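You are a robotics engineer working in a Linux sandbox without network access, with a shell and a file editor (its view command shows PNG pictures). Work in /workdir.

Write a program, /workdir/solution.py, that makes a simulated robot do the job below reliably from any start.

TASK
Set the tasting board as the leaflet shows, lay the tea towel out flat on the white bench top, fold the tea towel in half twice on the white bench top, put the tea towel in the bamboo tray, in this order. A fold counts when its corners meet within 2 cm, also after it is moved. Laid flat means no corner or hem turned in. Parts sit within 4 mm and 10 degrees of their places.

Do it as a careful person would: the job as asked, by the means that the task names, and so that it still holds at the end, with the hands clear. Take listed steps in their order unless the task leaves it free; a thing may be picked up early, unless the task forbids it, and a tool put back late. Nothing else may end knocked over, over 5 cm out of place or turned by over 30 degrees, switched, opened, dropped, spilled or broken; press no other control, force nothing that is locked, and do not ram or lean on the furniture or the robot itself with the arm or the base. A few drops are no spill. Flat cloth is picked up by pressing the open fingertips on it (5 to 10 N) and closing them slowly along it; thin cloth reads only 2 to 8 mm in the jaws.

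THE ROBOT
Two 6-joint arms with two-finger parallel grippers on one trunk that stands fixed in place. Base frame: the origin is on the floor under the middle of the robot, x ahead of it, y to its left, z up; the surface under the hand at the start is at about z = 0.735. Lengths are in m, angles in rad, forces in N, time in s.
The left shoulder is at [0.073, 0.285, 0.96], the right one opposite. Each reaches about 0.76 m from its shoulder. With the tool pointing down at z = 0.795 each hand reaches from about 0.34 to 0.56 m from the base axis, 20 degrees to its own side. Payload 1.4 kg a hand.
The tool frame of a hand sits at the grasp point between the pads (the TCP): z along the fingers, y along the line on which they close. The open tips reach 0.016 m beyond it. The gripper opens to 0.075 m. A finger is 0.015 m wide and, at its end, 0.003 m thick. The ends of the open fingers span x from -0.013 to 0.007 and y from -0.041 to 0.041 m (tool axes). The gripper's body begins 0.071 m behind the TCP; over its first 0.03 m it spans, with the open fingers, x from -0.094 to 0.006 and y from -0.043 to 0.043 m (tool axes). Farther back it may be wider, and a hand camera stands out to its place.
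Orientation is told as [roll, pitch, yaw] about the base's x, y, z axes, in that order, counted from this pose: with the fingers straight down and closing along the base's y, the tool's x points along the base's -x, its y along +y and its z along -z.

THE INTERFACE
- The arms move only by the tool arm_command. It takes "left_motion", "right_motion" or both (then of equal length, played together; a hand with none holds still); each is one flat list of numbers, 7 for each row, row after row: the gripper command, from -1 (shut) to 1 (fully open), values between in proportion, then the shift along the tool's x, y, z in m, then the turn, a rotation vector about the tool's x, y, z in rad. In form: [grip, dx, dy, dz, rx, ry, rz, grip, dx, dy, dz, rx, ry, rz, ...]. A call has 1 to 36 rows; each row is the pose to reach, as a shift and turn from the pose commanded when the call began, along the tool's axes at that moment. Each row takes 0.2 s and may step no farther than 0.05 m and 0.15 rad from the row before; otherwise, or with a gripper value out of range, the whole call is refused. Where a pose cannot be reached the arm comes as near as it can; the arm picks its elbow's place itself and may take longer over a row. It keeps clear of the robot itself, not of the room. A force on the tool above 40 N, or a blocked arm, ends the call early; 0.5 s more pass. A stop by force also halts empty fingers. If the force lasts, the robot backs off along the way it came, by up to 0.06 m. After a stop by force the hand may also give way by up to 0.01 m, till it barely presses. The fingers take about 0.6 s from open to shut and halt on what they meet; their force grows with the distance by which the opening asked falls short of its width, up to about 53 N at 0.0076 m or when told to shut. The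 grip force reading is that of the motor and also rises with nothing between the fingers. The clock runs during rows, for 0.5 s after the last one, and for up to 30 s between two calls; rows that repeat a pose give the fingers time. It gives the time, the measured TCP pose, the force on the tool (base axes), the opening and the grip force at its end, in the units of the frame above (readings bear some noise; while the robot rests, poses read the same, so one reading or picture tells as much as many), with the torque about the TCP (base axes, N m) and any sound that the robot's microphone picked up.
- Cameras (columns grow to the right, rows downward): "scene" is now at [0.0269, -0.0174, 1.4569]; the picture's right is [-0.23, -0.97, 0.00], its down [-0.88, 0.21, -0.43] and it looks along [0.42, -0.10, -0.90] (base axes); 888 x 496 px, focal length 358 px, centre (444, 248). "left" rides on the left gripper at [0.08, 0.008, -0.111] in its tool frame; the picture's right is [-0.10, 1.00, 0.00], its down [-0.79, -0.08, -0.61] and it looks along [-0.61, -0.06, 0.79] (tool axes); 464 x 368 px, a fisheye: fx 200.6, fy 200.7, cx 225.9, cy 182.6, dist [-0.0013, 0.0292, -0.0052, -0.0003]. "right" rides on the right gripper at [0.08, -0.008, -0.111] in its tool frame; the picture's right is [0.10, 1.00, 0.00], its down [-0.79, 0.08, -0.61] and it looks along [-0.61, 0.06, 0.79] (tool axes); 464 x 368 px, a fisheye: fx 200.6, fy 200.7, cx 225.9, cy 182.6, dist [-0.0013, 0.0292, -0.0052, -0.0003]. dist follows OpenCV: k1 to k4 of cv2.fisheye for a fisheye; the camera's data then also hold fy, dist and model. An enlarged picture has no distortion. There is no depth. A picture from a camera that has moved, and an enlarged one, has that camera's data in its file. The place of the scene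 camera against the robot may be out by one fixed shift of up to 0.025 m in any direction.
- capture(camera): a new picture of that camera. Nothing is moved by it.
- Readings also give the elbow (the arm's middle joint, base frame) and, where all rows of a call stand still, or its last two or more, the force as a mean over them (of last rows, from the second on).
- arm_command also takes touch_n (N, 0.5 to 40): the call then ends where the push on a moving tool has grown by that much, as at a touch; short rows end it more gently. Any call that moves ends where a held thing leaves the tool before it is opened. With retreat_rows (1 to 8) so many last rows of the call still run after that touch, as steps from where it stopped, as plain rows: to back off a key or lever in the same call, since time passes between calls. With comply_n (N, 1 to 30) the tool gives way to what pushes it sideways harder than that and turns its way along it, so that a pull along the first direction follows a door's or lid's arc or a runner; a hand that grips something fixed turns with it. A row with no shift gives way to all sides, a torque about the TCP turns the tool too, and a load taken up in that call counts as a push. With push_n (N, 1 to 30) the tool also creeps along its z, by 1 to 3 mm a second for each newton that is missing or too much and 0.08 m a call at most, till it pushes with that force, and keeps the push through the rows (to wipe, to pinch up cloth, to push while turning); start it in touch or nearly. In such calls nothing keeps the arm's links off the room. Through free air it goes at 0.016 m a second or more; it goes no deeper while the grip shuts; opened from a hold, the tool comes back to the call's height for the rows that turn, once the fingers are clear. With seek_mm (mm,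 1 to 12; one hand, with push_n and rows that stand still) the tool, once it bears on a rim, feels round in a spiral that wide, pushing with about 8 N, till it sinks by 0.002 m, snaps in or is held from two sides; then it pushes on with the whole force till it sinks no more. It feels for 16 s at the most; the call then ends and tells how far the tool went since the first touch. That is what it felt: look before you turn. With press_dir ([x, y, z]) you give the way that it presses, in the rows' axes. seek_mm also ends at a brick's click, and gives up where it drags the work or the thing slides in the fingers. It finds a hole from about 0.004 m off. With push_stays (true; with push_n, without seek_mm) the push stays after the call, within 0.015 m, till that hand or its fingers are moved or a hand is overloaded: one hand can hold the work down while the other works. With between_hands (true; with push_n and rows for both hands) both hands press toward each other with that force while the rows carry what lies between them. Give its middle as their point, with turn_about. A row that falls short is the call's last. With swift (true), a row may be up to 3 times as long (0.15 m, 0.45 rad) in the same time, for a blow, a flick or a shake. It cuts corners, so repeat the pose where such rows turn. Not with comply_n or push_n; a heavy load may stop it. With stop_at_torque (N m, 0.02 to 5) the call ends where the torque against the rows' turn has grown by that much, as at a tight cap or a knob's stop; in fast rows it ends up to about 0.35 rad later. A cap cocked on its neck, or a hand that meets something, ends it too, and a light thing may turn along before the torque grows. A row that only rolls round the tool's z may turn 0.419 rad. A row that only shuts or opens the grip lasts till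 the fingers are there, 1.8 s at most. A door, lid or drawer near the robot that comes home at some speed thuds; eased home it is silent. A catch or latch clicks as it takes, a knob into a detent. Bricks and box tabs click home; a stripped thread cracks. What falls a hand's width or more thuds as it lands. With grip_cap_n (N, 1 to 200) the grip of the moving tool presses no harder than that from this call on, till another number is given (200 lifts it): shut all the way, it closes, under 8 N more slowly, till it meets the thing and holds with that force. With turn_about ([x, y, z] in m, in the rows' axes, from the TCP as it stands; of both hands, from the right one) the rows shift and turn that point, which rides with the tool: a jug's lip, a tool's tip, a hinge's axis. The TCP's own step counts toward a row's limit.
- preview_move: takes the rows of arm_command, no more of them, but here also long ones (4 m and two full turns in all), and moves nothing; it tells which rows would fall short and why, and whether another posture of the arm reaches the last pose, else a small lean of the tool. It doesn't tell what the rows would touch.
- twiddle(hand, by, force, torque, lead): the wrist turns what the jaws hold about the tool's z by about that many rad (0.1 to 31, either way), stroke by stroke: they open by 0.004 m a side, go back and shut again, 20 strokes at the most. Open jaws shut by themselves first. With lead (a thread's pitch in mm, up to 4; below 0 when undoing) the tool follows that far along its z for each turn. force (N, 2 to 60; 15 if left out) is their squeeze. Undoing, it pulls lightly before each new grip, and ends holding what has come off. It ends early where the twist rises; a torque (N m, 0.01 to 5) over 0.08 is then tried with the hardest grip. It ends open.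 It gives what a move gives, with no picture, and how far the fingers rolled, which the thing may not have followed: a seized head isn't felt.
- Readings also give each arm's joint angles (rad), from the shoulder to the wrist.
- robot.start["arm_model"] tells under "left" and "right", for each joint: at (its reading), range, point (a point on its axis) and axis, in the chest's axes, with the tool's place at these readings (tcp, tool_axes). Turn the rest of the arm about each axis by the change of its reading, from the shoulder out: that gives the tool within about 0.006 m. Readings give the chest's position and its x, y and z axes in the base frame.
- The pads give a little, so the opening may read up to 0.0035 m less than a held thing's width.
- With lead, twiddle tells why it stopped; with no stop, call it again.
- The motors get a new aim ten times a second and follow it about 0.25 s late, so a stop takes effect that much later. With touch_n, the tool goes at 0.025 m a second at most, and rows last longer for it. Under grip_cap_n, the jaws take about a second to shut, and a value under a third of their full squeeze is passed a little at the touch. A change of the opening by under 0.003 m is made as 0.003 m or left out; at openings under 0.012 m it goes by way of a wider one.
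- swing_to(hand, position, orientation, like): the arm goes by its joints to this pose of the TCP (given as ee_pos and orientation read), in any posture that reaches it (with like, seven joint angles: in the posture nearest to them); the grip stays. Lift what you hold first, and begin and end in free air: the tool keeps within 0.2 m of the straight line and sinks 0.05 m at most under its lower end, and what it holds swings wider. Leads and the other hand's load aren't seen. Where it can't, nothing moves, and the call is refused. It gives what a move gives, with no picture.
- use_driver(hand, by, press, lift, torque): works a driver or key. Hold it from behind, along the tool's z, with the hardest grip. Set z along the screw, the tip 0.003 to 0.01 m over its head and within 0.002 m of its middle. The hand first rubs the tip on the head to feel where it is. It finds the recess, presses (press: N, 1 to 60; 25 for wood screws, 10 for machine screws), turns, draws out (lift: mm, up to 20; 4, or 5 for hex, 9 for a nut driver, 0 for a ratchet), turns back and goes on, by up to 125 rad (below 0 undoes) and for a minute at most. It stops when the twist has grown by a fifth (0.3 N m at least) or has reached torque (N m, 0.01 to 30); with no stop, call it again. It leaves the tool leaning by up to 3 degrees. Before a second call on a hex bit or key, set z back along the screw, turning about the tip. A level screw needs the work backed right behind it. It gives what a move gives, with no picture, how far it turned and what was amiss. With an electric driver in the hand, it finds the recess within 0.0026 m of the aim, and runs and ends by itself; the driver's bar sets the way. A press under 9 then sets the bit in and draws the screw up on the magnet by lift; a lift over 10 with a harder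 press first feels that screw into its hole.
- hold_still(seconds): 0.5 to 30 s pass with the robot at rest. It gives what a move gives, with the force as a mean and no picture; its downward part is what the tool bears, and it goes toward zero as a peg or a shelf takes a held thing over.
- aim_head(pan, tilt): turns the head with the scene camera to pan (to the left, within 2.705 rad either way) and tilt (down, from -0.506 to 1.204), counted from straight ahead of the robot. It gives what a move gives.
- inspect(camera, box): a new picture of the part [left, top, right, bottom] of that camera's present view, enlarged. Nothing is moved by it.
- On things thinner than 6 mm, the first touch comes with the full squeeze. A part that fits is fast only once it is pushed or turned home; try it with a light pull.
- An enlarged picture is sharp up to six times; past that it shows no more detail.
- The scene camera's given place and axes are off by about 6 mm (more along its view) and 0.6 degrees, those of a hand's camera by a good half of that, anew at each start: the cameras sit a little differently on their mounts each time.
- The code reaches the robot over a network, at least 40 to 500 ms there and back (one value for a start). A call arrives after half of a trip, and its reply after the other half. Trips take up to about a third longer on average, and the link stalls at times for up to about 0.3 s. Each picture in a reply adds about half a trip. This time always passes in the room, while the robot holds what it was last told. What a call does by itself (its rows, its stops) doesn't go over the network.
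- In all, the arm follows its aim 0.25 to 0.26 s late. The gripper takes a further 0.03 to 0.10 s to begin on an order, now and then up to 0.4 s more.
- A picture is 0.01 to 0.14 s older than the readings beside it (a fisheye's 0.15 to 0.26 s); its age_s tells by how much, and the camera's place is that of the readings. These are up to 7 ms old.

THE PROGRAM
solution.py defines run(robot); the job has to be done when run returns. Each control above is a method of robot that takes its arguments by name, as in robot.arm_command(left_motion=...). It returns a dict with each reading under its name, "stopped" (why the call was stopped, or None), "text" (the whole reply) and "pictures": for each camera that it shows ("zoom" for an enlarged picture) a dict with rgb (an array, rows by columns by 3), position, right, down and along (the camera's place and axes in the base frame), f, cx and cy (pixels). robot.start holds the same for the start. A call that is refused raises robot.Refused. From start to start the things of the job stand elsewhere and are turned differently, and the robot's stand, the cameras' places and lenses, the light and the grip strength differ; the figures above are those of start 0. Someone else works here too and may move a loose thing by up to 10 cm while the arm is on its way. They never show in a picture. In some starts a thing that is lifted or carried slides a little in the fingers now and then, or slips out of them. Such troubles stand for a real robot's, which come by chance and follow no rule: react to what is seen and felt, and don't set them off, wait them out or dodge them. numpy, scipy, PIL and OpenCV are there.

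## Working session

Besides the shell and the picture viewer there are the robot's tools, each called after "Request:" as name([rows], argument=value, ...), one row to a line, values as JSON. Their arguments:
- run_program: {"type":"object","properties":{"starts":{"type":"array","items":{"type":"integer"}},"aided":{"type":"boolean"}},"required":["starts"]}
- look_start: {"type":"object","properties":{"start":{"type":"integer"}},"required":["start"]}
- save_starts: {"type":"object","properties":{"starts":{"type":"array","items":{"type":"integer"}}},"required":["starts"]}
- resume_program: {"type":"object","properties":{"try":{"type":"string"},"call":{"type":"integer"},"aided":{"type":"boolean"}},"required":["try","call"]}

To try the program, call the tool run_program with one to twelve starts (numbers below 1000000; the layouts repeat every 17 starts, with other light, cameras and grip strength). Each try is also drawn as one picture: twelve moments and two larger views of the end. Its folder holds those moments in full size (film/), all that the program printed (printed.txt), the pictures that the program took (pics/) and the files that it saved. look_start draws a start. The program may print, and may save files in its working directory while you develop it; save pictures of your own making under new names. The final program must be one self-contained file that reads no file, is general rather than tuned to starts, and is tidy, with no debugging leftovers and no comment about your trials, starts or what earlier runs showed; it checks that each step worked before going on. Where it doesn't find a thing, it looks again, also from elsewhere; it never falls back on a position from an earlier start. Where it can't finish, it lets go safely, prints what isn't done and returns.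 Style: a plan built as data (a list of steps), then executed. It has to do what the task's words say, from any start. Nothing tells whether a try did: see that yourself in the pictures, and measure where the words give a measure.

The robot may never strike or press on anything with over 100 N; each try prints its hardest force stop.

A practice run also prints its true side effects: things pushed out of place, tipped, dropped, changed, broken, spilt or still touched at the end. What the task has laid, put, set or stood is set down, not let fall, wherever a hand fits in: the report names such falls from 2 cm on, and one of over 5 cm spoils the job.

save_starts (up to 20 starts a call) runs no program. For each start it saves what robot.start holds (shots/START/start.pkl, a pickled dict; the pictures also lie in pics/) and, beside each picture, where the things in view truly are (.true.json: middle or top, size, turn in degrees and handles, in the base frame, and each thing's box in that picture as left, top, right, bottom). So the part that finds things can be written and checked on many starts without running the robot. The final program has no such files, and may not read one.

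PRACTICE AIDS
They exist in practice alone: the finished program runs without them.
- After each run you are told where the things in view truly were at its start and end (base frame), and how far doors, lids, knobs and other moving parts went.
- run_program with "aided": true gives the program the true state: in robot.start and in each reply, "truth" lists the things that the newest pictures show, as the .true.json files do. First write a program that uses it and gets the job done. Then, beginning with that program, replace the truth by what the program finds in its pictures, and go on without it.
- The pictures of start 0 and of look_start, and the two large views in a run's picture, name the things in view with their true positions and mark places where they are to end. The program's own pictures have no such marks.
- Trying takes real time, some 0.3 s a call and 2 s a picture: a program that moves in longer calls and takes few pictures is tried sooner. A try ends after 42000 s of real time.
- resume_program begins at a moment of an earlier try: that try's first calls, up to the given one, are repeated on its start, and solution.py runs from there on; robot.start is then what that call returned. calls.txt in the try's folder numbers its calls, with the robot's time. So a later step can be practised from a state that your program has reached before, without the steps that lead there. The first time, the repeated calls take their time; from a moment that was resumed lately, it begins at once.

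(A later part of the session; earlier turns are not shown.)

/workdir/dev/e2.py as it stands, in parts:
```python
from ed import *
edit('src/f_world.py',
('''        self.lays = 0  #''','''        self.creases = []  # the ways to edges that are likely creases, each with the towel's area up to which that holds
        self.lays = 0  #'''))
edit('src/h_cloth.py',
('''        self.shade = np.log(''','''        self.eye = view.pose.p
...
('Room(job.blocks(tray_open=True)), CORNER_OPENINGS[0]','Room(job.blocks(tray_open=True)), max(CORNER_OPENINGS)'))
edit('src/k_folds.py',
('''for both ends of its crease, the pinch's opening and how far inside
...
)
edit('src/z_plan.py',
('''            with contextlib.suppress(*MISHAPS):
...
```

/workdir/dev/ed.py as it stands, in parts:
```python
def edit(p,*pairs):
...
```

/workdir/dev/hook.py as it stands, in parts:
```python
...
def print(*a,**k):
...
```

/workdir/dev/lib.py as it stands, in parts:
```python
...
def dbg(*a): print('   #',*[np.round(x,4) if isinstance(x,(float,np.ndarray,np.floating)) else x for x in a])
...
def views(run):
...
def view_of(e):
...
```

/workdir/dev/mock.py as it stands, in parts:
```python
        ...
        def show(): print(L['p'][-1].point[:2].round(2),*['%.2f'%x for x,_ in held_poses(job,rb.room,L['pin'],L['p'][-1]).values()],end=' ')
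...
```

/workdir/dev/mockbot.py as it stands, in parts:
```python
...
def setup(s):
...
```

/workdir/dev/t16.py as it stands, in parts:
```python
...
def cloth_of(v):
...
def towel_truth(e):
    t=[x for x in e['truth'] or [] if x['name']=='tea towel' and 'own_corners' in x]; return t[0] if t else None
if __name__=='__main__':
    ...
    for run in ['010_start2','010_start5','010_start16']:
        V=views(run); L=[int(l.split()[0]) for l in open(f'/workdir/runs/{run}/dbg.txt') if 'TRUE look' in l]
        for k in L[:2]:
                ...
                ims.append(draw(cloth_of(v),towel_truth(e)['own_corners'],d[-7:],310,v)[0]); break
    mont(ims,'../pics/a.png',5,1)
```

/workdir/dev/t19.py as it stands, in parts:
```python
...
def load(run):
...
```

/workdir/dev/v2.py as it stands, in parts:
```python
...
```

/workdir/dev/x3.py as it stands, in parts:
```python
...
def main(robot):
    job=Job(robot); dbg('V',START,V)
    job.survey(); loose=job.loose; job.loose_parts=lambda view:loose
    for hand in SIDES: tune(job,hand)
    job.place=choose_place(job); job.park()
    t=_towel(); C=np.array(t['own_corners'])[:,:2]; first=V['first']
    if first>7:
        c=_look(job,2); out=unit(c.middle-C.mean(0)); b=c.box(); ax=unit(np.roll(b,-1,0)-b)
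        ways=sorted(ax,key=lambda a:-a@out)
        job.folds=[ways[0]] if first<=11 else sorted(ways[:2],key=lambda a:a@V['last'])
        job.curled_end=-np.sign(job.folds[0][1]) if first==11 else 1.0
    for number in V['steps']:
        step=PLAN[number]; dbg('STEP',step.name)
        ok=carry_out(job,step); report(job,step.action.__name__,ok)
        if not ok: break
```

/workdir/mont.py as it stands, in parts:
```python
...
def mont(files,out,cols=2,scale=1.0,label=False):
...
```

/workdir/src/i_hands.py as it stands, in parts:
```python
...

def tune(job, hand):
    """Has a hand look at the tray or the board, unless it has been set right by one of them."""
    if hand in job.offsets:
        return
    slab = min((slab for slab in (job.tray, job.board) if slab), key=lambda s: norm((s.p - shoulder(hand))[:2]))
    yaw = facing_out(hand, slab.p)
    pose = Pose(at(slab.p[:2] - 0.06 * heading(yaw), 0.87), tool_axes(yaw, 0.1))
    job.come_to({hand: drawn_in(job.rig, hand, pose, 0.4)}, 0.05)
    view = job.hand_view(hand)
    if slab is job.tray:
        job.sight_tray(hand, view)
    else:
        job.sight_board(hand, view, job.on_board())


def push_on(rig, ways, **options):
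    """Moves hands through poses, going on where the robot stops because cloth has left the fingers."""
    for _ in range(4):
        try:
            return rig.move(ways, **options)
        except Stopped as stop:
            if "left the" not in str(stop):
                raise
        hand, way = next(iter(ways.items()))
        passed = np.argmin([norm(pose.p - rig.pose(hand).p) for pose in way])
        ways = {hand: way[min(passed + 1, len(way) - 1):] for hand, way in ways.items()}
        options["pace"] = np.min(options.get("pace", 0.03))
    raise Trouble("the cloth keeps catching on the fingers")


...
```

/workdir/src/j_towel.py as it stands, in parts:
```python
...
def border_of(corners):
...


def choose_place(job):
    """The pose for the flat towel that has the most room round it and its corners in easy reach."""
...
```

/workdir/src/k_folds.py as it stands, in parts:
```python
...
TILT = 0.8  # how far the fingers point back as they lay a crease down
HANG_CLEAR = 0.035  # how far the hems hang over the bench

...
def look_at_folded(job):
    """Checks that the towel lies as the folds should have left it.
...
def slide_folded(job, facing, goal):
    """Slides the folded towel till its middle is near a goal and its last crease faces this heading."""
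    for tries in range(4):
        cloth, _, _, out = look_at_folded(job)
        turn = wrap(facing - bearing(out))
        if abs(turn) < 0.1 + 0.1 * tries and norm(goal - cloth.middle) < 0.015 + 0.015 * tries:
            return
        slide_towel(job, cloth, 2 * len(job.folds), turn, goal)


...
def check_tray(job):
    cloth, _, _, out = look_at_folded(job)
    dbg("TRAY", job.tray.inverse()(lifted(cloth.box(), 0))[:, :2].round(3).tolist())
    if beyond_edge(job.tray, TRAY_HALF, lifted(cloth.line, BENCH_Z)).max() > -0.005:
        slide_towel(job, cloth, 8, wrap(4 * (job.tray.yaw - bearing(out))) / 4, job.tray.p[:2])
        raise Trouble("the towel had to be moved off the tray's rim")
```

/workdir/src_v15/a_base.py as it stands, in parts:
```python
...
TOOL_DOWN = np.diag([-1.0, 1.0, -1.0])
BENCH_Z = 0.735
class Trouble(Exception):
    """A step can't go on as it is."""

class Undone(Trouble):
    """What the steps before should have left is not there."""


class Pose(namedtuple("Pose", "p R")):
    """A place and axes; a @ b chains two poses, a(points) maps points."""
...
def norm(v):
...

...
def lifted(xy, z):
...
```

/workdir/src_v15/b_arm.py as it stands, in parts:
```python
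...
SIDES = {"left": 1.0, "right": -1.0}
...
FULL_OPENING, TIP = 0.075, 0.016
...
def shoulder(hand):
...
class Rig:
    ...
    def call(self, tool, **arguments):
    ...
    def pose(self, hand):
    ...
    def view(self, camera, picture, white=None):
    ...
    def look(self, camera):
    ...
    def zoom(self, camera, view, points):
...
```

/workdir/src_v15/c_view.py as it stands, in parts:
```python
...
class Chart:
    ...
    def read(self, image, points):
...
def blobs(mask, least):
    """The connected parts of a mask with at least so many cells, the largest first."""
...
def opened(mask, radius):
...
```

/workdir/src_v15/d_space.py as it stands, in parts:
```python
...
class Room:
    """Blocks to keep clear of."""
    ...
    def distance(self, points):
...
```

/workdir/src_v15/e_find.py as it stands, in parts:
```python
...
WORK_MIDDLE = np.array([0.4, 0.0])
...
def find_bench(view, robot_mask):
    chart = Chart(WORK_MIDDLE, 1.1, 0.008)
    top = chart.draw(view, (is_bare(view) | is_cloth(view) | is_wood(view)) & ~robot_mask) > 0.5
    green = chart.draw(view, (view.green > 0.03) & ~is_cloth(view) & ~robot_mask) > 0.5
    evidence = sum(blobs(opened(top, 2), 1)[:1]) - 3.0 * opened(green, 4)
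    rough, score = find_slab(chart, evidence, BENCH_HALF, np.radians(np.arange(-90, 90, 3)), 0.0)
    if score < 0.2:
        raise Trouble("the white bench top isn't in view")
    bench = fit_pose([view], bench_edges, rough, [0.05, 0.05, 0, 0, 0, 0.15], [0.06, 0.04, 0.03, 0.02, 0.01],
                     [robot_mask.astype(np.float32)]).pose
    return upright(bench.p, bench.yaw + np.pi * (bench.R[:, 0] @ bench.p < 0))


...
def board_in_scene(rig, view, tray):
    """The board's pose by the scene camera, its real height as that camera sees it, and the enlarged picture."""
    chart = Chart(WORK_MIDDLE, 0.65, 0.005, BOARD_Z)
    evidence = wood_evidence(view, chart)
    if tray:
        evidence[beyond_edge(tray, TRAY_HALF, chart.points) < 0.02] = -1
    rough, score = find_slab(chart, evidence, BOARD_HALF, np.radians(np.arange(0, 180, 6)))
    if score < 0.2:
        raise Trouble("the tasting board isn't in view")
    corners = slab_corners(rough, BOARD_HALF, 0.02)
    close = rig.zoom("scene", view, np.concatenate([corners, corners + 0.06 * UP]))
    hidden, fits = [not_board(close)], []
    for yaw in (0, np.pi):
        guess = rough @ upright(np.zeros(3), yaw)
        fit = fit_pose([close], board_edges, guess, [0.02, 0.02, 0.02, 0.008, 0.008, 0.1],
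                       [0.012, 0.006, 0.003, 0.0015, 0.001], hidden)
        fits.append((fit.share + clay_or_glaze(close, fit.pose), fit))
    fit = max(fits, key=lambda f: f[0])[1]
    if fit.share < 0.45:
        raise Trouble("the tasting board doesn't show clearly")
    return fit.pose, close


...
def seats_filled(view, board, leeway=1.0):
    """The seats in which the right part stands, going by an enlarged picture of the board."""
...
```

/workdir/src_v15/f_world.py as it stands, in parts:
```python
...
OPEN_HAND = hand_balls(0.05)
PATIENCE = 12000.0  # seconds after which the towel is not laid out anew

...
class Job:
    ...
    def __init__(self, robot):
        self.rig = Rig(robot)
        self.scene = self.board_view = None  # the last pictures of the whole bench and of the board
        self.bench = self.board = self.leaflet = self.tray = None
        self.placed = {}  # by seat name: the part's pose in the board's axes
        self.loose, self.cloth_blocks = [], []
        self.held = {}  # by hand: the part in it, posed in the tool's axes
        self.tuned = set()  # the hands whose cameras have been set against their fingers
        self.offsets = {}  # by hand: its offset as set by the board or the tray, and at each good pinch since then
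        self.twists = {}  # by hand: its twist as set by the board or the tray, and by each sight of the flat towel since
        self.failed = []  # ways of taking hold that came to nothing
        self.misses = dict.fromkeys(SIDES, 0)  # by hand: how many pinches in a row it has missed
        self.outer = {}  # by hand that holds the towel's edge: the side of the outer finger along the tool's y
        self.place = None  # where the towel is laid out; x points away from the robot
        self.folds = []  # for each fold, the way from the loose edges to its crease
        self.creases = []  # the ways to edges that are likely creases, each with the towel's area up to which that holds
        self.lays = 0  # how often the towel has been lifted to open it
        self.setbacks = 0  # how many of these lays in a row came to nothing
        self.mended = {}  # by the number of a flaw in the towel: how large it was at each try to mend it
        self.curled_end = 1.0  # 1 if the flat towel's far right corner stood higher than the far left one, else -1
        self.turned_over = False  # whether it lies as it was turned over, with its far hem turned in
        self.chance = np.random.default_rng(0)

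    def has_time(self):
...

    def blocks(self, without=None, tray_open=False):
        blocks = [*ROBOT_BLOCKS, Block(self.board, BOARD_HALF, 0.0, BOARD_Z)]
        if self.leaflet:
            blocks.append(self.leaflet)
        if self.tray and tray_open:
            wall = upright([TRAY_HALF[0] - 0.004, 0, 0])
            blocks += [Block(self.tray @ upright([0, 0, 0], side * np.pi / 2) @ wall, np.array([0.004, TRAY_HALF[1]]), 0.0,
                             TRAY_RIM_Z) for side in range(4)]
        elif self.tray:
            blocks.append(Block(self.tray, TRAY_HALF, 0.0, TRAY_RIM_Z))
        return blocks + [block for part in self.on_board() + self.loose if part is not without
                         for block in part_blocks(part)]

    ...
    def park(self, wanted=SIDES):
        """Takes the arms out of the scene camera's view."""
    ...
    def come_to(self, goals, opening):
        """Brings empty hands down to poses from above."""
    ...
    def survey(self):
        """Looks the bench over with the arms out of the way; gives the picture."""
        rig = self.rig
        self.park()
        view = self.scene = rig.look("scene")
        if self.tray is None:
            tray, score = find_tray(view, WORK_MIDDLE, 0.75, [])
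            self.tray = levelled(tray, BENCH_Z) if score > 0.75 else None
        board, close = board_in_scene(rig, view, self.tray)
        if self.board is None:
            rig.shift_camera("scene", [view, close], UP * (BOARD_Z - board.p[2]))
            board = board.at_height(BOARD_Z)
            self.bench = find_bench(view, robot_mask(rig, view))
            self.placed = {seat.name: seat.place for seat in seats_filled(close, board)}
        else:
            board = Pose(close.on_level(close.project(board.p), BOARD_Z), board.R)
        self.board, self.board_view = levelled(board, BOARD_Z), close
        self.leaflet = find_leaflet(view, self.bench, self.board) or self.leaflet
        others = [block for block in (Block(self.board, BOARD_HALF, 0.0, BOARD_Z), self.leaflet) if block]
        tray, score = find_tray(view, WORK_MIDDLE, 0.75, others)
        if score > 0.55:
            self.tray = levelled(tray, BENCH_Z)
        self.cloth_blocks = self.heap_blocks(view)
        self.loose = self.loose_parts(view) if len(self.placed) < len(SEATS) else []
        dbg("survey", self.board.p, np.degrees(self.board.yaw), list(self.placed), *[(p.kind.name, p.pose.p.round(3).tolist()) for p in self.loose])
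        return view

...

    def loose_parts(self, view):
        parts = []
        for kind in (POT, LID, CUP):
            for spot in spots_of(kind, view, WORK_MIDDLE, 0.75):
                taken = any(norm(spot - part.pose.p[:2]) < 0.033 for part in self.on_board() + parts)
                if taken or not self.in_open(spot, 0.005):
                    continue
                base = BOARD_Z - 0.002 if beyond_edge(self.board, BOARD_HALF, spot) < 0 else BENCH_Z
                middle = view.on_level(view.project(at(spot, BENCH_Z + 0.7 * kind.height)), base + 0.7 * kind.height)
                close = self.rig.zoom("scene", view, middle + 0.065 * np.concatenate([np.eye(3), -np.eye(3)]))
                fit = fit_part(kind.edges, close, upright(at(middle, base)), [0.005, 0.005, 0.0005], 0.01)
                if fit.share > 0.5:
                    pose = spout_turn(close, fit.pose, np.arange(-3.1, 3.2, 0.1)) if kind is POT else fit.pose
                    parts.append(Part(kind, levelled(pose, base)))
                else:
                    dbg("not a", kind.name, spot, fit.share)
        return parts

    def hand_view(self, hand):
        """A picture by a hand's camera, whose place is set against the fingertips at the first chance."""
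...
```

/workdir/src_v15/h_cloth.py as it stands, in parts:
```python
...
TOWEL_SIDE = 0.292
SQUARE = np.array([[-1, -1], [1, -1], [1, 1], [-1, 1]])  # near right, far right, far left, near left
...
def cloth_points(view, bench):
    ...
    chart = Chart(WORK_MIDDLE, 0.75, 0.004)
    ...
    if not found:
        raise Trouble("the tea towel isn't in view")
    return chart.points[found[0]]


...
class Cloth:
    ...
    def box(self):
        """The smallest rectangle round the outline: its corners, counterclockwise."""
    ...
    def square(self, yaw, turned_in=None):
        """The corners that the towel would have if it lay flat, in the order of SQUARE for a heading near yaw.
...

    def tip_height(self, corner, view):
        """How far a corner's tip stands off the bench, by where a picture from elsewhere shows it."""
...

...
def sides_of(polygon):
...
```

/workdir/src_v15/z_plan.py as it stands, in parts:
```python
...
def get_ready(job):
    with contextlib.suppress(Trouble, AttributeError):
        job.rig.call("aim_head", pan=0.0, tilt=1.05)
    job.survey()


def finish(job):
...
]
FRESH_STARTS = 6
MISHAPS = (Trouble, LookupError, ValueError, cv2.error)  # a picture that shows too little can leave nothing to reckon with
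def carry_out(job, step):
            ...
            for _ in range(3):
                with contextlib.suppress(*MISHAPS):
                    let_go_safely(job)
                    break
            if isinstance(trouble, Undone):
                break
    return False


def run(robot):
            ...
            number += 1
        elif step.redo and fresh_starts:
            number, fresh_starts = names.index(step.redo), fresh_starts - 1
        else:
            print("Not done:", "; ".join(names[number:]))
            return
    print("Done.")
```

View /workdir/pics/a.png

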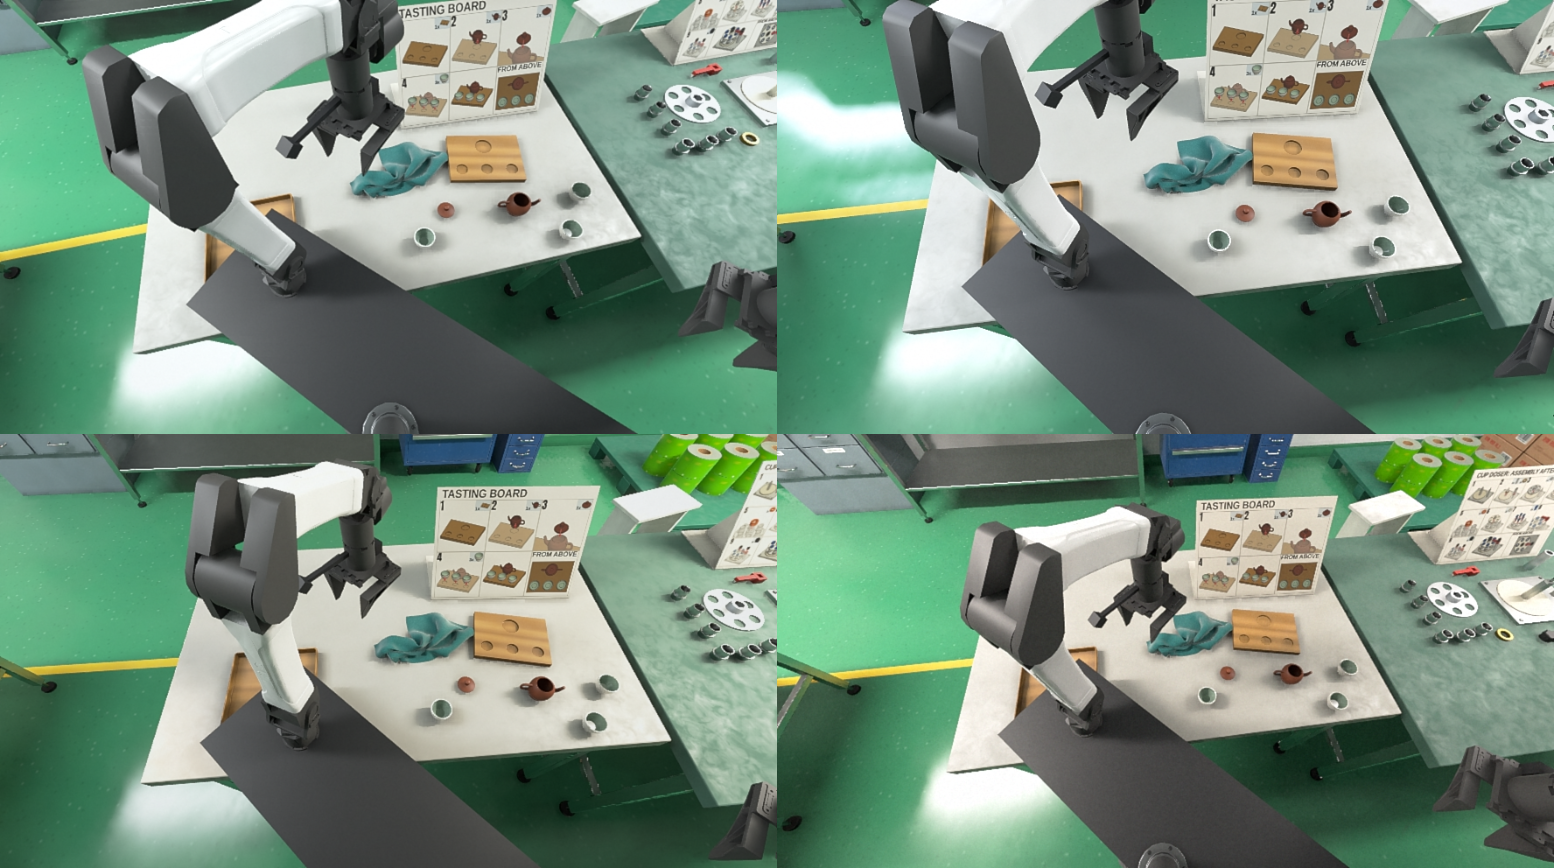

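```bash
cd /workdir/dev; python3 v2.py 064 | cut -c1-700; grep -h "STOP\|PRINT lay the\|BUG" ../runs/066*/dbg.txt | cut -c13-110 | sed 's/[0-9.-]\+//g' | cut -c1-80 | sort | uniq -c | sort -rn | head -20
```

```text
238 t387:  32c 38c! 26c 49c 70c 69c! 68c 57c 89p 93i 95i 93T 79h 94p 95i 95i 94T 78h 99i 97T! 94T 77h 95p 93p 93T! 92p 92T 71h 89p 88p 88p 88p 88T 70h! 66h 94p 93i 93p 94T 79i 80h 99i 97T 85h 84c! 83c 98i 97T 80i 80h! 76h! 76h! 76c 79c 98i 97T 84h 94i 93p 94p 94i 93p 94T 80i 80h 98i 95i 95T 79h 95i 94p 94T! 91p 91p 92p 92p 92T 79i 79h 98i 96T! 93p 95T 84h! 81h 93p 93p 93i 94p 94p 94T 78h 98i 97 => 4621s
239 t268:  33c 47c 76c 89p 89p 89p 89i 90T 84h 98i 96i 96T 77h 88T 65i 65h 98i 98T 84h 94p 94T 82i 82h 90p 90p 90p 90i 90p 90p 90p 90i 93p 93p 93T 76h! 75h 98i 96 => 1453s
239 t1792:  46S 40c! 40c 57c! 23S 25c 42c 54c 52c 51c 44c 27c 47c 48c! 54c 53c! 54c 47c 50c 45c! 24c 55c 88p 88p 88p 88i 90p 90p 90i 91T 76i 76h 95i 95T 82i 80h 73c 94i 94T 82i 81h 96i 95T 78h 98 => 2330s
240 t439:  31c 52c 95p 96i 97i 97T 83h 97 => 436s
240 t1269:  25S 39c! 40c 38c 49c 45c 45c 40c! 41c 46c 48c 48c 47c 22c!! 42c 57c 43c 47c 54c 41c! 38c 36c 59c! 32c! 31c 38c 34c 42c 41c 71c! 73c! 74c! 74c 83p 83p 83p 83p 82p 82p 83p 83p 83p 84i 82p 82i 83T 82i 80h! 76i 78h 88p 93p 95i 95i 95i 95T 80h! 75h 95i 95i 96i 95T 85i 84h 97i 96T 83h 91p 93p 93p 93i 92p 92T! 91T 73! ...
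241 t263:  35c 46c! 46c 63c 63c 92p 92p 92i 92T 83h 98 => 499s
241 t1096:  26S 26S 35c 64c 93p 93i 93T 77h 84p 87p 87p 87p 90p 90p 90p 91p 92T 74h 98i 96T 84h 87p 91p 94p 95p 95p 95T 80h 98i 97 => 1181s
241 t2527:  51c 48c 96i 96 => 173s
241 t3120:  27S 35c! 36c 60c! 59c 63c! 61c 87c 87p 88p 89i 90p 91i 93i 93p 92i 93T 83i 83i 82h 96T 85h 97i 96T 79h 94p 94T 85h 96p 97i 97i 96 => 1393s
242 t242:  31c 38c 40c 48c 67c 62c! 63c 59c 38c 39c! 70c! 72c 72c! 71c! 74c! 73c 88T 77h 97i 96 => 1087s
242 t1648:  28S 27S 24S 33c 35c 43c! 42c! 25S 26S 30c 38c 36c 34c 46c 79p 81p 87p 91i 90p 92T! 92T 79h! 76h 89p 89p 89i 89T 69i 68h 94i 94T 82h 85p 85p 88p 88p 88T 68i 68h 95T 81h! 79h 86p 86p 88p 86T 67h 95 => 2083s
242 t3890:  51c 51c 50c 49c! 50c 43c 89p 89p 89i 89i 90T 82i 83h 94i 94T 82h 91p 91p 94p 94i 96T 82i 81h 87p 87p 89p 89i 91p 91p 91T 82! ...
243 t267:  30S 38c 60c 75c! 76c 85c! 88c 83p 83p 83p 83i 82T 82i 82h 95p 95i 94T 80h 89p 89p 89p 89i 91p 91T 74h 96i 99T 80h 92p 92p 92p 92i 92p 92p 92p 92T 75h 92 => 1328s
243 t1966:  26S 38c 47c 47c 38c! 33c 50c! 51c! 51c 89p 89p 92p 92i 91p 94i 93T 84h 92i 93p 93i 91T! 91p 91p 91T 77i 77h 90p 90p 90T 66h 97T 81h 97 => 1319s
243 t3653:  27S 25c 32c 93i 91p 91i 92T! 90p 90p 90T 72h 95p 95i 95T! 92p 92T 80h! 77h 98i 96p 96T 79h! 78h 95p 95i 95T 80h 94p 94p 94T 72h 92p 92p 92i 91T 78i 77h 54c 95i 95i 95T 83! ...
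244 t287:  31c 44c 72c 94i 97 => 272s
244 t926:  25S 35c 38c 91p 92p 91i 91c 99i 96i 96T 83h 98i 96i 96T 83h 97i 97 => 794s
244 t2073:  25S 27S 31c 42c 73c! 72c! 70c 72c! 69c 68c 96i 94 => 638s
244 t3058:  26S 23S 26S 40c 53c 56c! 54c 90p 90i 90i 90i 91p 91T 83i 82h 95i 95T 83i 81h 94p 94i 94T 84h 94p 96i 95i 95 => 1292s
245 t227:  33c 51c! 51c! 51c! 52c 74c! 74c 75c 74c 69c 67c 86T 82h 97i 97i 97T 86h 92p 92p 92T 72h 100 => 1044s
245 t1516:  20S 28S 38c 33c 36c 37c 37c 44c 89p 87p 87p 87i 86i 88T 77i 77h! 75h! 75h! 76c! 75c! 77c 94i 93T 81h! 25c! 21c 36c 63c 71c! 72c 42c 41c 40c 72c! 72c 94i 93i 93T 81h 96T 83h 95i 95T 81h 93p 93T 74h 94 => 2416s
247 t303:  31c 56c 60c 98 => 208s
247 t884:  28S 28S 31c 31c 51c 82c 92i 90c! 88c! 86c! 57c 55c 45c 42c 49c 48c 49c 70c 76c! 26c! 22c 34c 38c! 40c 32c 35c 48c 46c 53c 56c 42c 79T 70i 69h! 69h! 68h 87T! 86p 86p 86i 87p 87p 87i 91p 91i 90T 83h 89p 89p 89p 89i 89p 89i 90p 90T 74h 96i 95i 95T 84h 96i 95p 95i 94T 84h 97i 96i 96T 85h 90p 90p 90p 90i 93p 93i 92p 92T 73h 95i 94i 94i 95T 84h! 80h 95p 95i 94T 84i 81h 95i 95T 84h 95! ...
248 t330:  30c 50c 96i 97 => 224s
248 t840:  27S 38c 44c 41c 39c 43c 68c 78c 98i 96 => 599s
248 t1857:  26S! 26S 44c! 53c 77c 94i 93i 93T 84i 80h 79c! 85p 85p 85i 88p 88p 88i 88p 91p 91p 91T 74h 96i 95 => 985s
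248 t3281:  26S 38c 37c 42c 37c 57c 45c 41c 40c 36c! 39c 38c 42c 59c 56c 78c! 79T 78i 75h 91p 91p 90i 93i 94i 94T 82i 81i 81h 94p 97i 96 => 1771s
249 t497:  30c 56c 52c 92p 92i 91i 91T 81h 97i 96T 86h 99i 99i 98T 86h 98i 98T 85h 98i 97T 84h 98i 97T 85h 97i 97T 84h 98i 98 => 1390s
249 t2236:  26S 26S 39c 50c 94i 95i 95T 84h 97i 97i 97T 83h 98i 95i 95T 84h 97 => 809s
249 t3400:  26S 44c 49c 54c! 54c 97i 96T 85h 97i 97 => 497s
249 t4197:  26S 28S 24c 36c 70c 68c! 67c 85p 92T 82h 94p 95p 97i 95i 94p 95T 84h 97i 97 => 886s
     20 STOP  ('l', [, , ], [, , ]) ('r', [, , ], [, , 
     15 PRINT lay the towel out flat: the fingers didn't get a good hold of the towel
      5 STOP stopped in row  (right hand): the held thing left the tool; the commanded p
      3 PRINT lay the towel out flat: the right hand's way is out of reach
      1 STOP stopped in row  (right hand): the force on the tool passed its limit at  N 
      1 STOP stopped in row  (left hand): the force on the tool passed its limit at  N (
      1 STOP  ('l', [, , ], [, , ]) ('r', [, , ], [, , ]
      1 PRINT lay the towel out flat: the left hand's way is out of reach
      1 PRINT lay the towel out flat: the fingers don't hold the towel
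      1 PRINT lay the towel out flat: stopped in row  (right hand): the force on the too
      1 PRINT lay the towel out flat: stopped in row  (left hand): the force on the tool
```

```bash
cd /workdir; sed -n 95,318p src/g_tea.py
```

```text
def fit_in_hand_view(job, hand, view, kind, edges, guess, *slacks):
    """A part's pose in an enlarged picture by a hand's camera; a later (shift, tilt) counts if it fits clearly better."""
    reach = (0.06 if kind is POT else 0.035) + 1.5 * slacks[-1][0]
    close = job.rig.zoom(hand, view, guess(UP * kind.height * 0.6) + reach * np.concatenate([np.eye(3), -np.eye(3)]))
    fits = [fit_part(edges, close, guess, shift, tilt, job.finger_mask(hand, close)) for shift, tilt in slacks]
    fit = max(enumerate(fits), key=lambda each: each[1].share - 0.1 * each[0])[1]
    dbg("shares", *[each.share for each in fits])
    if fit.share < 0.45:
        raise Trouble(f"the hand's camera doesn't show the {kind.name} clearly")
    if kind is POT:
        return spout_turn(close, fit.pose, np.arange(-0.6, 0.61, 0.1)), close
    return fit.pose, close


def sight_part(job, hand, part, far):
    """Sets a hand right by a standing part as its camera sees it."""
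    view, kind, guess = job.hand_view(hand), part.kind, part.pose
    if far:
        if hand not in job.offsets:
            with contextlib.suppress(Trouble):
                job.sight_board(hand, view, job.on_board())
        lift = guess.p[2] - BENCH_Z
        view.pose = view.pose.shifted(-UP * lift)
        spots = spots_of(kind, view, guess.p, 0.1)
        view.pose = view.pose.shifted(UP * lift)
        spot = min(spots, key=lambda s: norm(s - guess.p[:2]), default=guess.p[:2])
        if norm(spot - guess.p[:2]) < 0.045:
            guess = Pose(at(spot, guess.p[2]), guess.R)
    seen, close = fit_in_hand_view(job, hand, view, kind, kind.edges, guess, (0.01, 0.04) if far else (0.004, 0.015))
    dbg("part seen", (seen.p - part.pose.p) * 1e3, np.degrees(rotvec(seen.R @ part.pose.R.T)))
    if norm(seen.p[:2] - part.pose.p[:2]) > 0.04 or abs(wrap(seen.yaw - part.pose.yaw)) > 0.3:
        raise Trouble(f"the {kind.name} isn't where it was")
    job.rig.register(hand, [view, close], Pose(seen.p, turn_between(UP, seen.R[:, 2])), upright(part.pose.p))


def take(job, part, grasp):
    rig, hand, kind = job.rig, grasp.hand, part.kind
    tool = holding(kind, part.pose, grasp.take, grasp.lean)
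    job.failed.append((hand, tool))
    job.come_to({hand: drawn_in(rig, hand, tool.shifted(UP * (0.06 if kind is POT else 0.05)))}, open_for(kind, True))
    sight_part(job, hand, part, True)
    above = tool.shifted(UP * (kind.height - kind.held_at + kind.sunk + 0.008))
    rig.move({hand: [drawn_in(rig, hand, above, 0.0)]}, pace=0.015)
    sight_part(job, hand, part, False)
    rig.move({hand: [above.toward(tool, 0.3), tool]}, pace=0.008)
    for _ in range(3):
        sight_part(job, hand, part, False)
        if norm(rig.pose(hand).p - tool.p) < 0.0022:
            break
        rig.settle(hand, tool)
    dbg("at grasp", tool.inverse()(rig.pose(hand).p) * 1e3)
    rig.grip([hand], kind.width + 0.005)
    rig.grip([hand], 0.0, grip_cap_n=PART_GRIP)
    rig.grip([hand], 0.0, rows=3)
    dbg("width", rig.width(hand), rig.state[hand + "_finger_force"])
    if abs(rig.width(hand) - kind.width) > 0.005:
        raise Trouble(f"the fingers missed the {kind.name}")
    standing = part.pose if kind is POT else upright(part.pose.p, grasp.take)
    job.held[hand] = Part(kind, rig.pose(hand).inverse() @ standing)
    job.loose = [other for other in job.loose if other is not part]
    job.failed.pop()


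def sight_held(job, hand, view, edges):
    """Finds how the part sits in the fingers; gives its pose in the room."""
    rig, (kind, held) = job.rig, job.held[hand]
    if rig.width(hand) < kind.width - 0.008:
        raise Trouble(f"the {kind.name} has slipped out")
    seen, _ = fit_in_hand_view(job, hand, view, kind, edges, rig.pose(hand) @ held, (0.0015, 0.015), (0.006, 0.12))
    job.held[hand] = Part(kind, rig.pose(hand).inverse() @ seen)
    dbg("held", (job.held[hand].pose.p - held.p) * 1e3, np.degrees(rotvec(job.held[hand].pose.R @ held.R.T)))
    return seen


def tool_for(job, hand, place):
    """The tool's pose that has the held part in this place."""
    return place @ job.held[hand].pose.inverse()


def carry(job, hand, place):
    """Takes the held part low over the other things to a place."""
    rig, (kind, held) = job.rig, job.held[hand]
    body = np.concatenate([kind.body[::8], POT_LIMBS[:, :3]]) if kind is POT else kind.body[::8]
    balls = np.concatenate([hand_balls(kind.width), np.insert(held(body), 3, 0.002, axis=1)])
    tool = tool_for(job, hand, place)
    way = way_over(rig, hand, tool.at_height(max(tool.p[2], rig.pose(hand).p[2] + 0.015)), balls,
                   Room(job.blocks() + job.cloth_blocks))
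    rig.move({hand: way[:1]}, pace=0.015)
    rig.move({hand: way[1:]})


def let_go(job, hand):
    rig, kind = job.rig, job.held.pop(hand).kind
    rig.grip([hand], open_for(kind, False), rows=2)
    rig.move({hand: [drawn_in(rig, hand, rig.pose(hand).shifted(0.028 * UP), 0.0)]}, pace=0.012)


def stand_on_bench(job, hand, place):
    rig = job.rig
    carry(job, hand, place.shifted(0.02 * UP))
    with contextlib.suppress(Trouble):
        sight_held(job, hand, job.hand_view(hand), job.held[hand].kind.edges)
    rig.move({hand: [tool_for(job, hand, place.shifted(0.012 * UP))]}, pace=0.015)
    for depth in (0.006, 0.012, 0.018):
        tool = tool_for(job, hand, place.shifted(-depth * UP))
        rig.move({hand: [tool]}, pace=0.004)
        if rig.pose(hand).p[2] > tool.p[2] + 0.004:
            break
    let_go(job, hand)


def seat_pose(job, seat):
    """Where a part belongs now; the lid goes by the pot as it stands."""
    if seat.kind is LID:
        return job.board @ upright(at(job.placed["teapot"].p, seat.place.p[2]))
    return job.board @ seat.place


def misfit(seen, place):
    """A part's distance from its place, its height over it and its tilt."""
    return norm((seen.p - place.p)[:2]), seen.p[2] - place.p[2], math.acos(min(seen.R[2, 2], 1.0))


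def yaw_for_seat(job, grasp, seat):
    """The best yaw of the tool for putting the held part in its seat."""
    place = seat_pose(job, seat)
    eases = ease_table(job, grasp.hand, seat.kind, place, False)[LEANS.index(grasp.lean)]
    if seat.kind is POT:
        turn = tool_yaw(tool_for(job, grasp.hand, place)) - place.yaw
        eases = np.where(np.abs(wrap(YAWS - turn)) < YAWS[1], eases, -9)
    if eases.max() < -2:
        raise Trouble("the board has been moved out of this grasp's reach")
    return place.yaw + YAWS[eases.argmax()]


def set_in_seat(job, grasp, seat):
    """Lowers the held part into its seat by eye."""
    rig, hand, kind, yaw = job.rig, grasp.hand, seat.kind, grasp.put

    def goal(height):
        place = seat_pose(job, seat)
        return upright(place.p + height * UP, place.yaw if kind is POT else yaw)

    def tool_over(height):
        """The tool's pose for the part at this height, as upright as the arm can have it."""
        now = rig.pose(hand) @ job.held[hand].pose
        tools = [tool_for(job, hand, Pose(goal(height).p, now.toward(goal(height), share).R)) for share in (1, 0.5, 0)]
        return next((tool for tool in tools if rig.slack(hand, tool) > 0.02), tools[-1])

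    carry(job, hand, goal(kind.drop + 0.02))
    sunk = False
    for attempt in range(16):
        view = job.hand_view(hand)
        if not sunk or kind is CUP:
            sight_held(job, hand, view, kind.seated_edges if kind is LID else kind.edges)
        if job.sight_board(hand, view, job.on_board() + [Part(kind, rig.pose(hand) @ job.held[hand].pose)]):
            yaw = yaw_for_seat(job, grasp, seat)
            carry(job, hand, goal(kind.drop + 0.02))
            continue
        seen = rig.pose(hand) @ job.held[hand].pose
        off, height, tilt = misfit(seen, goal(0))
        dbg("seat", sunk, (seen.p - goal(0).p) * 1e3, np.degrees(tilt), np.degrees(wrap(seen.yaw - goal(0).yaw)))
        if height < 0.0018 and off < 0.003:
            return
        sunk = not sunk and height < kind.drop + 0.007 and off < kind.play * (1 + attempt / 16)
        if sunk:
            rig.settle(hand, rig.pose(hand).shifted(-(height + 0.002) * UP), sink=True)
        else:
            rig.settle(hand, tool_over(kind.drop + (0.004 if attempt else 0.006)))
    raise Trouble(f"the {kind.name} doesn't go into its place")


def place_part(job, seat):
    """Puts a loose part of the right kind in a seat and checks how it sits."""
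    if seat.name in job.placed:
        return
    for _ in range(3):
        job.survey()
        goal = seat_pose(job, seat)
        parts = sorted((part for part in job.loose if part.kind is seat.kind), key=lambda p: norm(p.pose.p - goal.p))
        if not parts:
            if seat not in seats_filled(job.board_view, job.board, 2.0):
                raise Trouble(f"no loose {seat.kind.name} is in view")
            job.placed[seat.name] = seat.place
            return
        part, move = next(((part, move) for part in parts for move in [plan_move(job, part, goal)] if move), (None, None))
        if not move:
            if min(norm((goal.p - shoulder(hand))[:2]) for hand in SIDES) > 0.55:
                draw_board_in(job)
            raise Trouble(f"no hand can move the {seat.kind.name}")
        grasp, stop = move
        dbg("grasp", seat.name, *grasp, stop and stop.p)
        take(job, part, grasp)
        if stop is None:
            break
        stand_on_bench(job, grasp.hand, stop if seat.kind is POT else upright(stop.p, grasp.put))
    else:
        raise Trouble(f"the {seat.kind.name} can't be brought to its place")
    hand = grasp.hand
    set_in_seat(job, grasp, seat)
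    guess = job.rig.pose(hand) @ job.held[hand].pose
    let_go(job, hand)
    view = job.hand_view(hand)
    job.sight_board(hand, view, job.on_board() + [Part(seat.kind, guess)])
    seen, _ = fit_in_hand_view(job, hand, view, seat.kind, seat.kind.seated_edges, guess, (0.0015, 0.015), (0.005, 0.1))
    off, height, tilt = misfit(seen, job.board @ seat.place)
    turn = abs(wrap(seen.yaw - job.board.yaw)) if seat.kind is POT else 0.0
    dbg("PLACED", seat.name, (job.board.inverse()(seen.p) - seat.place.p) * 1e3, np.degrees(tilt), np.degrees(turn))
    if off > 0.0033 or height > 0.55 * seat.kind.drop or tilt > 0.1 or turn > 0.12:
        raise Trouble(f"the {seat.kind.name} doesn't sit right")
    job.placed[seat.name] = job.board.inverse() @ levelled(seen, (job.board @ seat.place).p[2])


def check_board(job):
    """Takes the parts that have left their seats for loose again."""
    filled = set()
    for _ in range(3):
        job.survey()
        filled.update(seat.name for seat in seats_filled(job.board_view, job.board, 2.0))
        if filled >= set(job.placed):
            return
    job.placed = {name: place for name, place in job.placed.items() if name in filled}
```

```bash
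cd /workdir/dev; cat > e1.py <<'EOF'
from ed import *
edit('src/a_base.py',('''class Undone(Trouble):''','''class Unseen(Trouble):
    """A thing doesn't show in the pictures."""


class Undone(Trouble):'''))
edit('src/e_find.py',('Trouble("the white bench top isn','Unseen("the white bench top isn'),('Trouble("the tasting board isn','Unseen("the tasting board isn'),('Trouble("the tasting board doesn','Unseen("the tasting board doesn'))
edit('src/h_cloth.py',('Trouble("the tea towel isn','Unseen("the tea towel isn'),
('''    def tip_height(self''','''    def top_layer(self):
        """The places that the topmost layer covers: the largest part that no hem or shadow runs through."""
        slope = ndimage.gaussian_gradient_magnitude(self.shade, 0.8)
        even = self.mask & (slope < max(3 * np.median(slope[self.mask]), 0.025))
        return self.chart.points[blobs(opened(even, 4), 1)[0]][:, :2]

    def tip_height(self'''))
edit('src/k_folds.py',('''    cloth, _, _, out = look_at_folded(job)
    dbg("TRAY"''','''    """Checks that the towel lies within the rim, and that no layer stands out from the others at the loose corner."""
    cloth, quad, _, out = look_at_folded(job)
    dbg("TRAY"'''),
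('''        raise Trouble("the towel had to be moved off the tray's rim")
''','''        raise Trouble("the towel had to be moved off the tray's rim")
    apart = norm(cloth.top_layer() - quad[np.argmin(quad @ sum(job.folds))]).min()
    dbg("APART", apart, sides_of(cloth.box()))
    if apart > CORNERS_MEET or sides_of(cloth.box()).max() > TOWEL_SIDE / 2 + 0.8 * CORNERS_MEET:
        raise Undone("the corners of the towel in the tray don't meet")
'''),
('''HANG_CLEAR = 0.035''','''CORNERS_MEET = 0.02  # how far apart the corners of a fold may lie
HANG_CLEAR = 0.035'''))
edit('src/f_world.py',('PATIENCE = 12000.0','HEAD_PANS, HEAD_TILT = (0.0, -0.35, 0.35), 1.05\nPATIENCE = 10000.0'),
('''        self.chance = np.random.default_rng(0)
''','''        self.pans = itertools.cycle(HEAD_PANS)
        self.chance = np.random.default_rng(0)
'''),
('''    def blocks(self, without''','''    def turn_head(self):
        """Aims the scene camera at the bench, another way each time, if it rides on the head."""
        with contextlib.suppress(Trouble, AttributeError):
            self.rig.call("aim_head", pan=next(self.pans), tilt=HEAD_TILT)

    def blocks(self, without'''),
('''        view = self.scene = rig.look("scene")
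''','''        view = self.scene = rig.look("scene")
        if norm(view.pose.p[:2] - WORK_MIDDLE) > 1.5 * (view.pose.p[2] - BENCH_Z):
            raise Unseen("the scene camera sees the bench too nearly edge-on to work by")
'''),
('self.loose_parts(view) if len','self.loose_parts("scene", view) if len'),
('def loose_parts(self, view):','def loose_parts(self, camera, view):'),
('close = self.rig.zoom("scene", view, middle +','close = self.rig.zoom(camera, view, middle +'))
import re
s=open('/workdir/src/i_hands.py').read(); i=s.index('def tune(job'); j=s.index('def push_on'); tune=s[i:j]; open('/workdir/src/i_hands.py','w').write(s[:i]+s[j:])
open('/workdir/src/f_world.py','a').write('\n\n'+tune.rstrip()+'\n')
edit('src/g_tea.py',('''def place_part(job, seat):''','''def look_round(job, kind):
    """Has the hands' cameras look for parts of a kind that the scene camera doesn't show."""
    for hand in sorted(SIDES, key=lambda each: norm(job.board.p - shoulder(each))):
        tune(job, hand)
        job.come_to({hand: Pose(shoulder(hand) + [0.29, 0, -0.03], TOOL_DOWN)}, FULL_OPENING)
        found = [part for part in job.loose_parts(hand, job.hand_view(hand)) if part.kind is kind]
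        job.park()
        if found:
            job.loose += found
            return found
    raise Unseen(f"no loose {kind.name} is in view")


def place_part(job, seat):'''),
('''        if not parts:
            if seat not in seats_filled(job.board_view, job.board, 2.0):
                raise Trouble(f"no loose {seat.kind.name} is in view")
            job.placed[seat.name] = seat.place
            return
''','''        if not parts and seat in seats_filled(job.board_view, job.board, 2.0):
            job.placed[seat.name] = seat.place
            return
        parts = parts or look_round(job, seat.kind)
'''))
edit('src/z_plan.py',('''    with contextlib.suppress(Trouble, AttributeError):
        job.rig.call("aim_head", pan=0.0, tilt=1.05)
''','''    job.turn_head()
'''),
('''            if isinstance(trouble, Undone):
                break
''','''            if isinstance(trouble, Undone):
                break
            if isinstance(trouble, Unseen):
                job.turn_head()
'''),
('FRESH_STARTS = 6','FRESH_STARTS = 12'),
('elif step.redo and fresh_starts:','elif step.redo and fresh_starts and job.has_time():'),
('''            print("Not done:", "; ".join(names[number:]))
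            return
''','''            with contextlib.suppress(*MISHAPS):
                finish(job)
            print("Not done:", "; ".join(dict.fromkeys(names[names.index(step.redo or step.name):])))
            return
'''))
edit('dev/x3.py',('lambda view:loose','lambda c,view:loose'))
EOF
python3 e1.py; grep -h "PRINT fold_on\|PRINT spread" ../runs/06[46]*/dbg.txt | awk '{$1=$2=$3="";print}' | sed 's/ n[0-9]* t[0-9]*//' | tr -d '\n' | sed 's/   spread/\nS/g' | tr '\n' ';' | sed 's/  */ /g'; echo
cat > w4.py <<'EOF'
from lib import *
from t16 import cloth_of
D=[o for o in pickle.load(open('folded.pkl','rb')) if o['folds']==2 and 'check' in o['step']]
for o in D:
    v=view_of(o['e']); c=cloth_of(v); q=c.quad(); C=o['C']; k=np.argmin(norm(q-C[:,:2].mean(0)))
    o['r']=(round(norm(C[:,None]-C).max()*1e3),round(1e3*norm(c.top_layer()-q[k]).min()),round(sides_of(c.box()).max()*1e3),int(C[:,2].max()*1e3-735))
print(sorted(o['r'] for o in D))
import lib,json,time
exec(open('x2.py').read().split('class TimeUp')[0]); exec(open('mockbot.py').read())
for s in range(17):
    rb,job=setup(s); P=choose_place(job); co=P(lifted(SQUARE*TOWEL_SIDE/2,0.0))
    print(s,P.p[:2].round(2),round(P.yaw,1),'reach %.2f'%norm((co-[shoulder(h) for h in('right','right','left','left')])[:,:2]).max(),'room %.3f'%Room(job.blocks()).distance(P(lifted(border_of(SQUARE*TOWEL_SIDE/2),0.))).min(),end='; ')
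EOF
python3 w4.py
```

```text
;S 0.97 [10 14 5 9] fold_on 0.5 [17 25];S 0.96 [ 5 11 6 11] fold_on 0.46 [18 20];S 0.98 [3 1 5 1] fold_on 0.51 [ 5 13];S 0.97 [ 1 13 1 1] fold_on 0.53 [ 7 23];S 0.98 [1 1 1 6] fold_on 0.51 [5 5];S 0.97 [3 1 1 5] fold_on 0.51 [ 6 17];S 0.96 [3 1 1 9] fold_on 0.51 [ 5 10];S 0.96 [9 1 6 1] fold_on 0.5 [ 2 15];S 0.96 [ 7 9 9 11] fold_on 0.5 [18 26];S 0.95 [5 6 6 1] fold_on 0.5 [ 9 11];S 0.92 [12 3 5 1] fold_on 0.5 [16 16];S 0.97 [4 1 1 1] fold_on 0.5 [ 4 11];S 0.97 [1 2 2 2] fold_on 0.5 [2 5];S 0.97 [ 1 6 1 14] fold_on 0.51 [17 29];S 0.94 [ 1 8 6 12] fold_on 0.49 [ 4 24];S 0.95 [6 1 2 1] fold_on 0.49 [ 8 10];S 1.0 [7 1 3 2] fold_on 0.51 [6 7];S 0.94 [ 1 2 5 17] fold_on 0.5 [13 19];S 0.98 [1 1 1 1] fold_on 0.51 [15 19];S 0.97 [1 3 1 9] fold_on 0.51 [ 6 23];S 0.96 [15 7 1 8] fold_on 0.51 [13 14];S 0.95 [ 4 6 1 10] fold_on 0.51 [ 2 16];S 0.96 [ 1 8 6 11] fold_on 0.51 [ 9 17];S 0.98 [1 9 1 1] fold_on 0.51 [ 3 21];S 0.97 [ 6 1 1 11] fold_on 0.49 [6 9];S 0.97 [8 2 1 6] fold_on 0.49 [12 15];S 0.97 [ 4 10 1 1] fold_on 0.5 [11 16];S 0.97 [1 3 1 3] fold_on 0.51 [7 8];S 0.96 [1 1 7 4] fold_on 0.52 [5 5];S 0.96 [1 1 1 1] fold_on FAILED 0.48 [ 6 11];S 0.98 [1 7 3 1] fold_on FAILED 0.49 [12 13];S 0.96 [4 7 1 2] fold_on FAILED 0.47 [12 19];S 0.97 [4 1 1 1] fold_on FAILED 0.49 [26 28];S 0.95 [1 1 2 2] fold_on 0.51 [ 5 10];S 0.96 [4 6 2 5] fold_on FAILED 0.46 [ 9 21];S 0.96 [4 5 4 9] fold_on FAILED 0.49 [10 34];S 0.97 [2 5 1 1] fold_on FAILED 0.43 [29 55];S 0.97 [2 4 2 1] fold_on FAILED 0.5 [ 5 19]
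[(8, 5, 159, 12), (9, 9, 159, 13), (10, 8, 157, 9), (11, 15, 157, 13), (11, 19, 156, 17), (20, 5, 161, 7), (20, 28, 156, 23), (21, 22, 156, 12), (21, 24, 155, 24), (24, 22, 161, 12), (24, 27, 159, 18), (24, 35, 168, 14), (25, 14, 156, 25), (33, 31, 162, 16), (33, 34, 163, 12), (36, 42, 158, 29), (36, 44, 166, 26), (38, 42, 167, 23), (41, 31, 170, 29), (57, 5, 163, 8)]
0 [ 0.41 -0.09] 0.0 reach 0.55 room 0.062; 1 [ 0.41 -0.06] 0.0 reach 0.54 room 0.036; 2 [ 0.45 -0.  ] 0.0 reach 0.56 room 0.076; 3 [0.44 0.06] 0.0 reach 0.57 room 0.057; 4 [0.43 0.01] 0.0 reach 0.54 room 0.058; 5 [0.4 0.1] 0.0 reach 0.55 room 0.070; 6 [ 0.45 -0.02] 0.0 reach 0.56 room 0.041; 7 [ 0.44 -0.06] 0.1 reach 0.55 room 0.083; 8 [0.45 0.19] -0.3 reach 0.58 room -0.016; 9 [ 0.42 -0.05] 0.0 reach 0.55 room 0.071; 10 [0.41 0.07] 0.0 reach 0.54 room 0.050; 11 [0.45 0.03] 0.0 reach 0.57 room 0.046; 12 [ 0.41 -0.05] 0.0 reach 0.54 room 0.071; 13 [ 0.46 -0.06] 0.1 reach 0.57 room 0.076; 14 [ 0.43 -0.  ] 0.0 reach 0.54 room 0.076; 15 [0.42 0.01] 0.0 reach 0.53 room 0.061; 16 [ 0.43 -0.  ] 0.0 reach 0.54 room 0.076; 
```

```bash
cd /workdir/dev; cat > w5.py <<'EOF'
from lib import *
from t16 import cloth_of
R=[]
for d in sorted(glob.glob('/workdir/runs/06[46]*')):
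    name=d.split('/')[-1]; L=open(d+'/dbg.txt').read().split('\n')
    for i,l in enumerate(L):
        if l.endswith('STEP fold the towel in half'):
            n=next(int(x.split()[0]) for x in L[i:] if 'TRUE look' in x); res=next((x.split('fold_on')[1].split(' n')[0] for x in L[i:] if 'PRINT fold_on' in x),'')
            e=views(name)[n]; C=np.array([x for x in e['truth'] if 'own_corners' in x][0]['own_corners']); D=np.sort(norm(C[:,None]-C)[np.triu_indices(4,1)])*1e3
            if 'FAIL' not in res: R.append((D[5]-D[4],name,n,D.round().astype(int),res))
R.sort(key=lambda r:-r[0]); ims=[]
for r in R: print(r[1][-3:],r[2],r[3],r[4])
for r in R[:8]:
    v=view_of(views(r[1])[r[2]]); c=cloth_of(v); s=c.shade-np.median(c.shade[c.mask]); im=np.clip(128+cv2.GaussianBlur(s,(0,0),1.2)*600,0,255).astype(np.uint8).T[::-1,::-1]
    im=cv2.resize(im,(380,380),interpolation=cv2.INTER_AREA)[...,None].repeat(3,-1).copy(); q=c.square(0); cv2.putText(im,'%s %d  nr-fl %d fr-nl %d'%(r[1][-3:],r[2],1e3*norm(q[0]-q[2]),1e3*norm(q[1]-q[3])),(3,14),0,.5,(0,0,255),1); ims.append(im)
mont(ims,'../pics/a.png',4,1)
EOF
python3 w5.py
```

```text
243 1142 [271 280 284 286 381 411]   0.5 [16 16]
248 2822 [280 281 282 288 387 412]   0.51 [ 9 17]
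240 628 [276 278 290 292 390 413]   0.53 [ 7 23]
244 1693 [278 282 286 287 390 412]   0.49 [ 4 24]
245 2693 [271 280 284 291 387 409]   0.5 [13 19]
248 1644 [274 281 287 288 388 410]   0.51 [ 2 16]
242 950 [278 283 287 291 393 413]   0.5 [18 26]
244 1120 [282 286 286 292 395 415]   0.51 [17 29]
248 402 [278 284 289 291 394 414]   0.51 [ 6 23]
249 3332 [280 286 290 292 396 416]   0.5 [11 16]
244 2636 [280 281 282 284 390 406]   0.49 [ 8 10]
241 2974 [280 281 286 293 395 411]   0.5 [ 2 15]
249 1385 [277 286 289 293 397 412]   0.51 [ 3 21]
242 2430 [280 281 283 286 393 407]   0.5 [ 9 11]
243 2194 [282 285 293 293 401 414]   0.5 [ 4 11]
249 2629 [284 285 286 287 397 410]   0.49 [12 15]
241 1824 [283 283 286 290 398 410]   0.51 [ 5 10]
249 2093 [287 289 289 292 403 415]   0.49 [6 9]
250 203 [285 290 291 291 404 414]   0.51 [7 8]
239 1205 [276 279 285 292 395 405]   0.46 [18 20]
256 493 [257 286 288 290 392 401]   0.51 [ 5 10]
238 3144 [280 280 290 293 400 408]   0.5 [17 25]
247 455 [279 289 292 294 405 412]   0.51 [15 19]
248 870 [270 285 288 293 398 405]   0.51 [13 14]
239 2663 [280 288 291 292 405 410]   0.51 [ 5 13]
245 957 [287 291 294 295 411 414]   0.51 [6 7]
241 604 [288 293 293 295 413 415]   0.51 [5 5]
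244 452 [278 288 293 294 408 408]   0.5 [2 5]
252 231 [286 286 291 293 409 409]   0.52 [5 5]
241 1560 [278 289 290 291 406 406]   0.51 [ 6 17]
```

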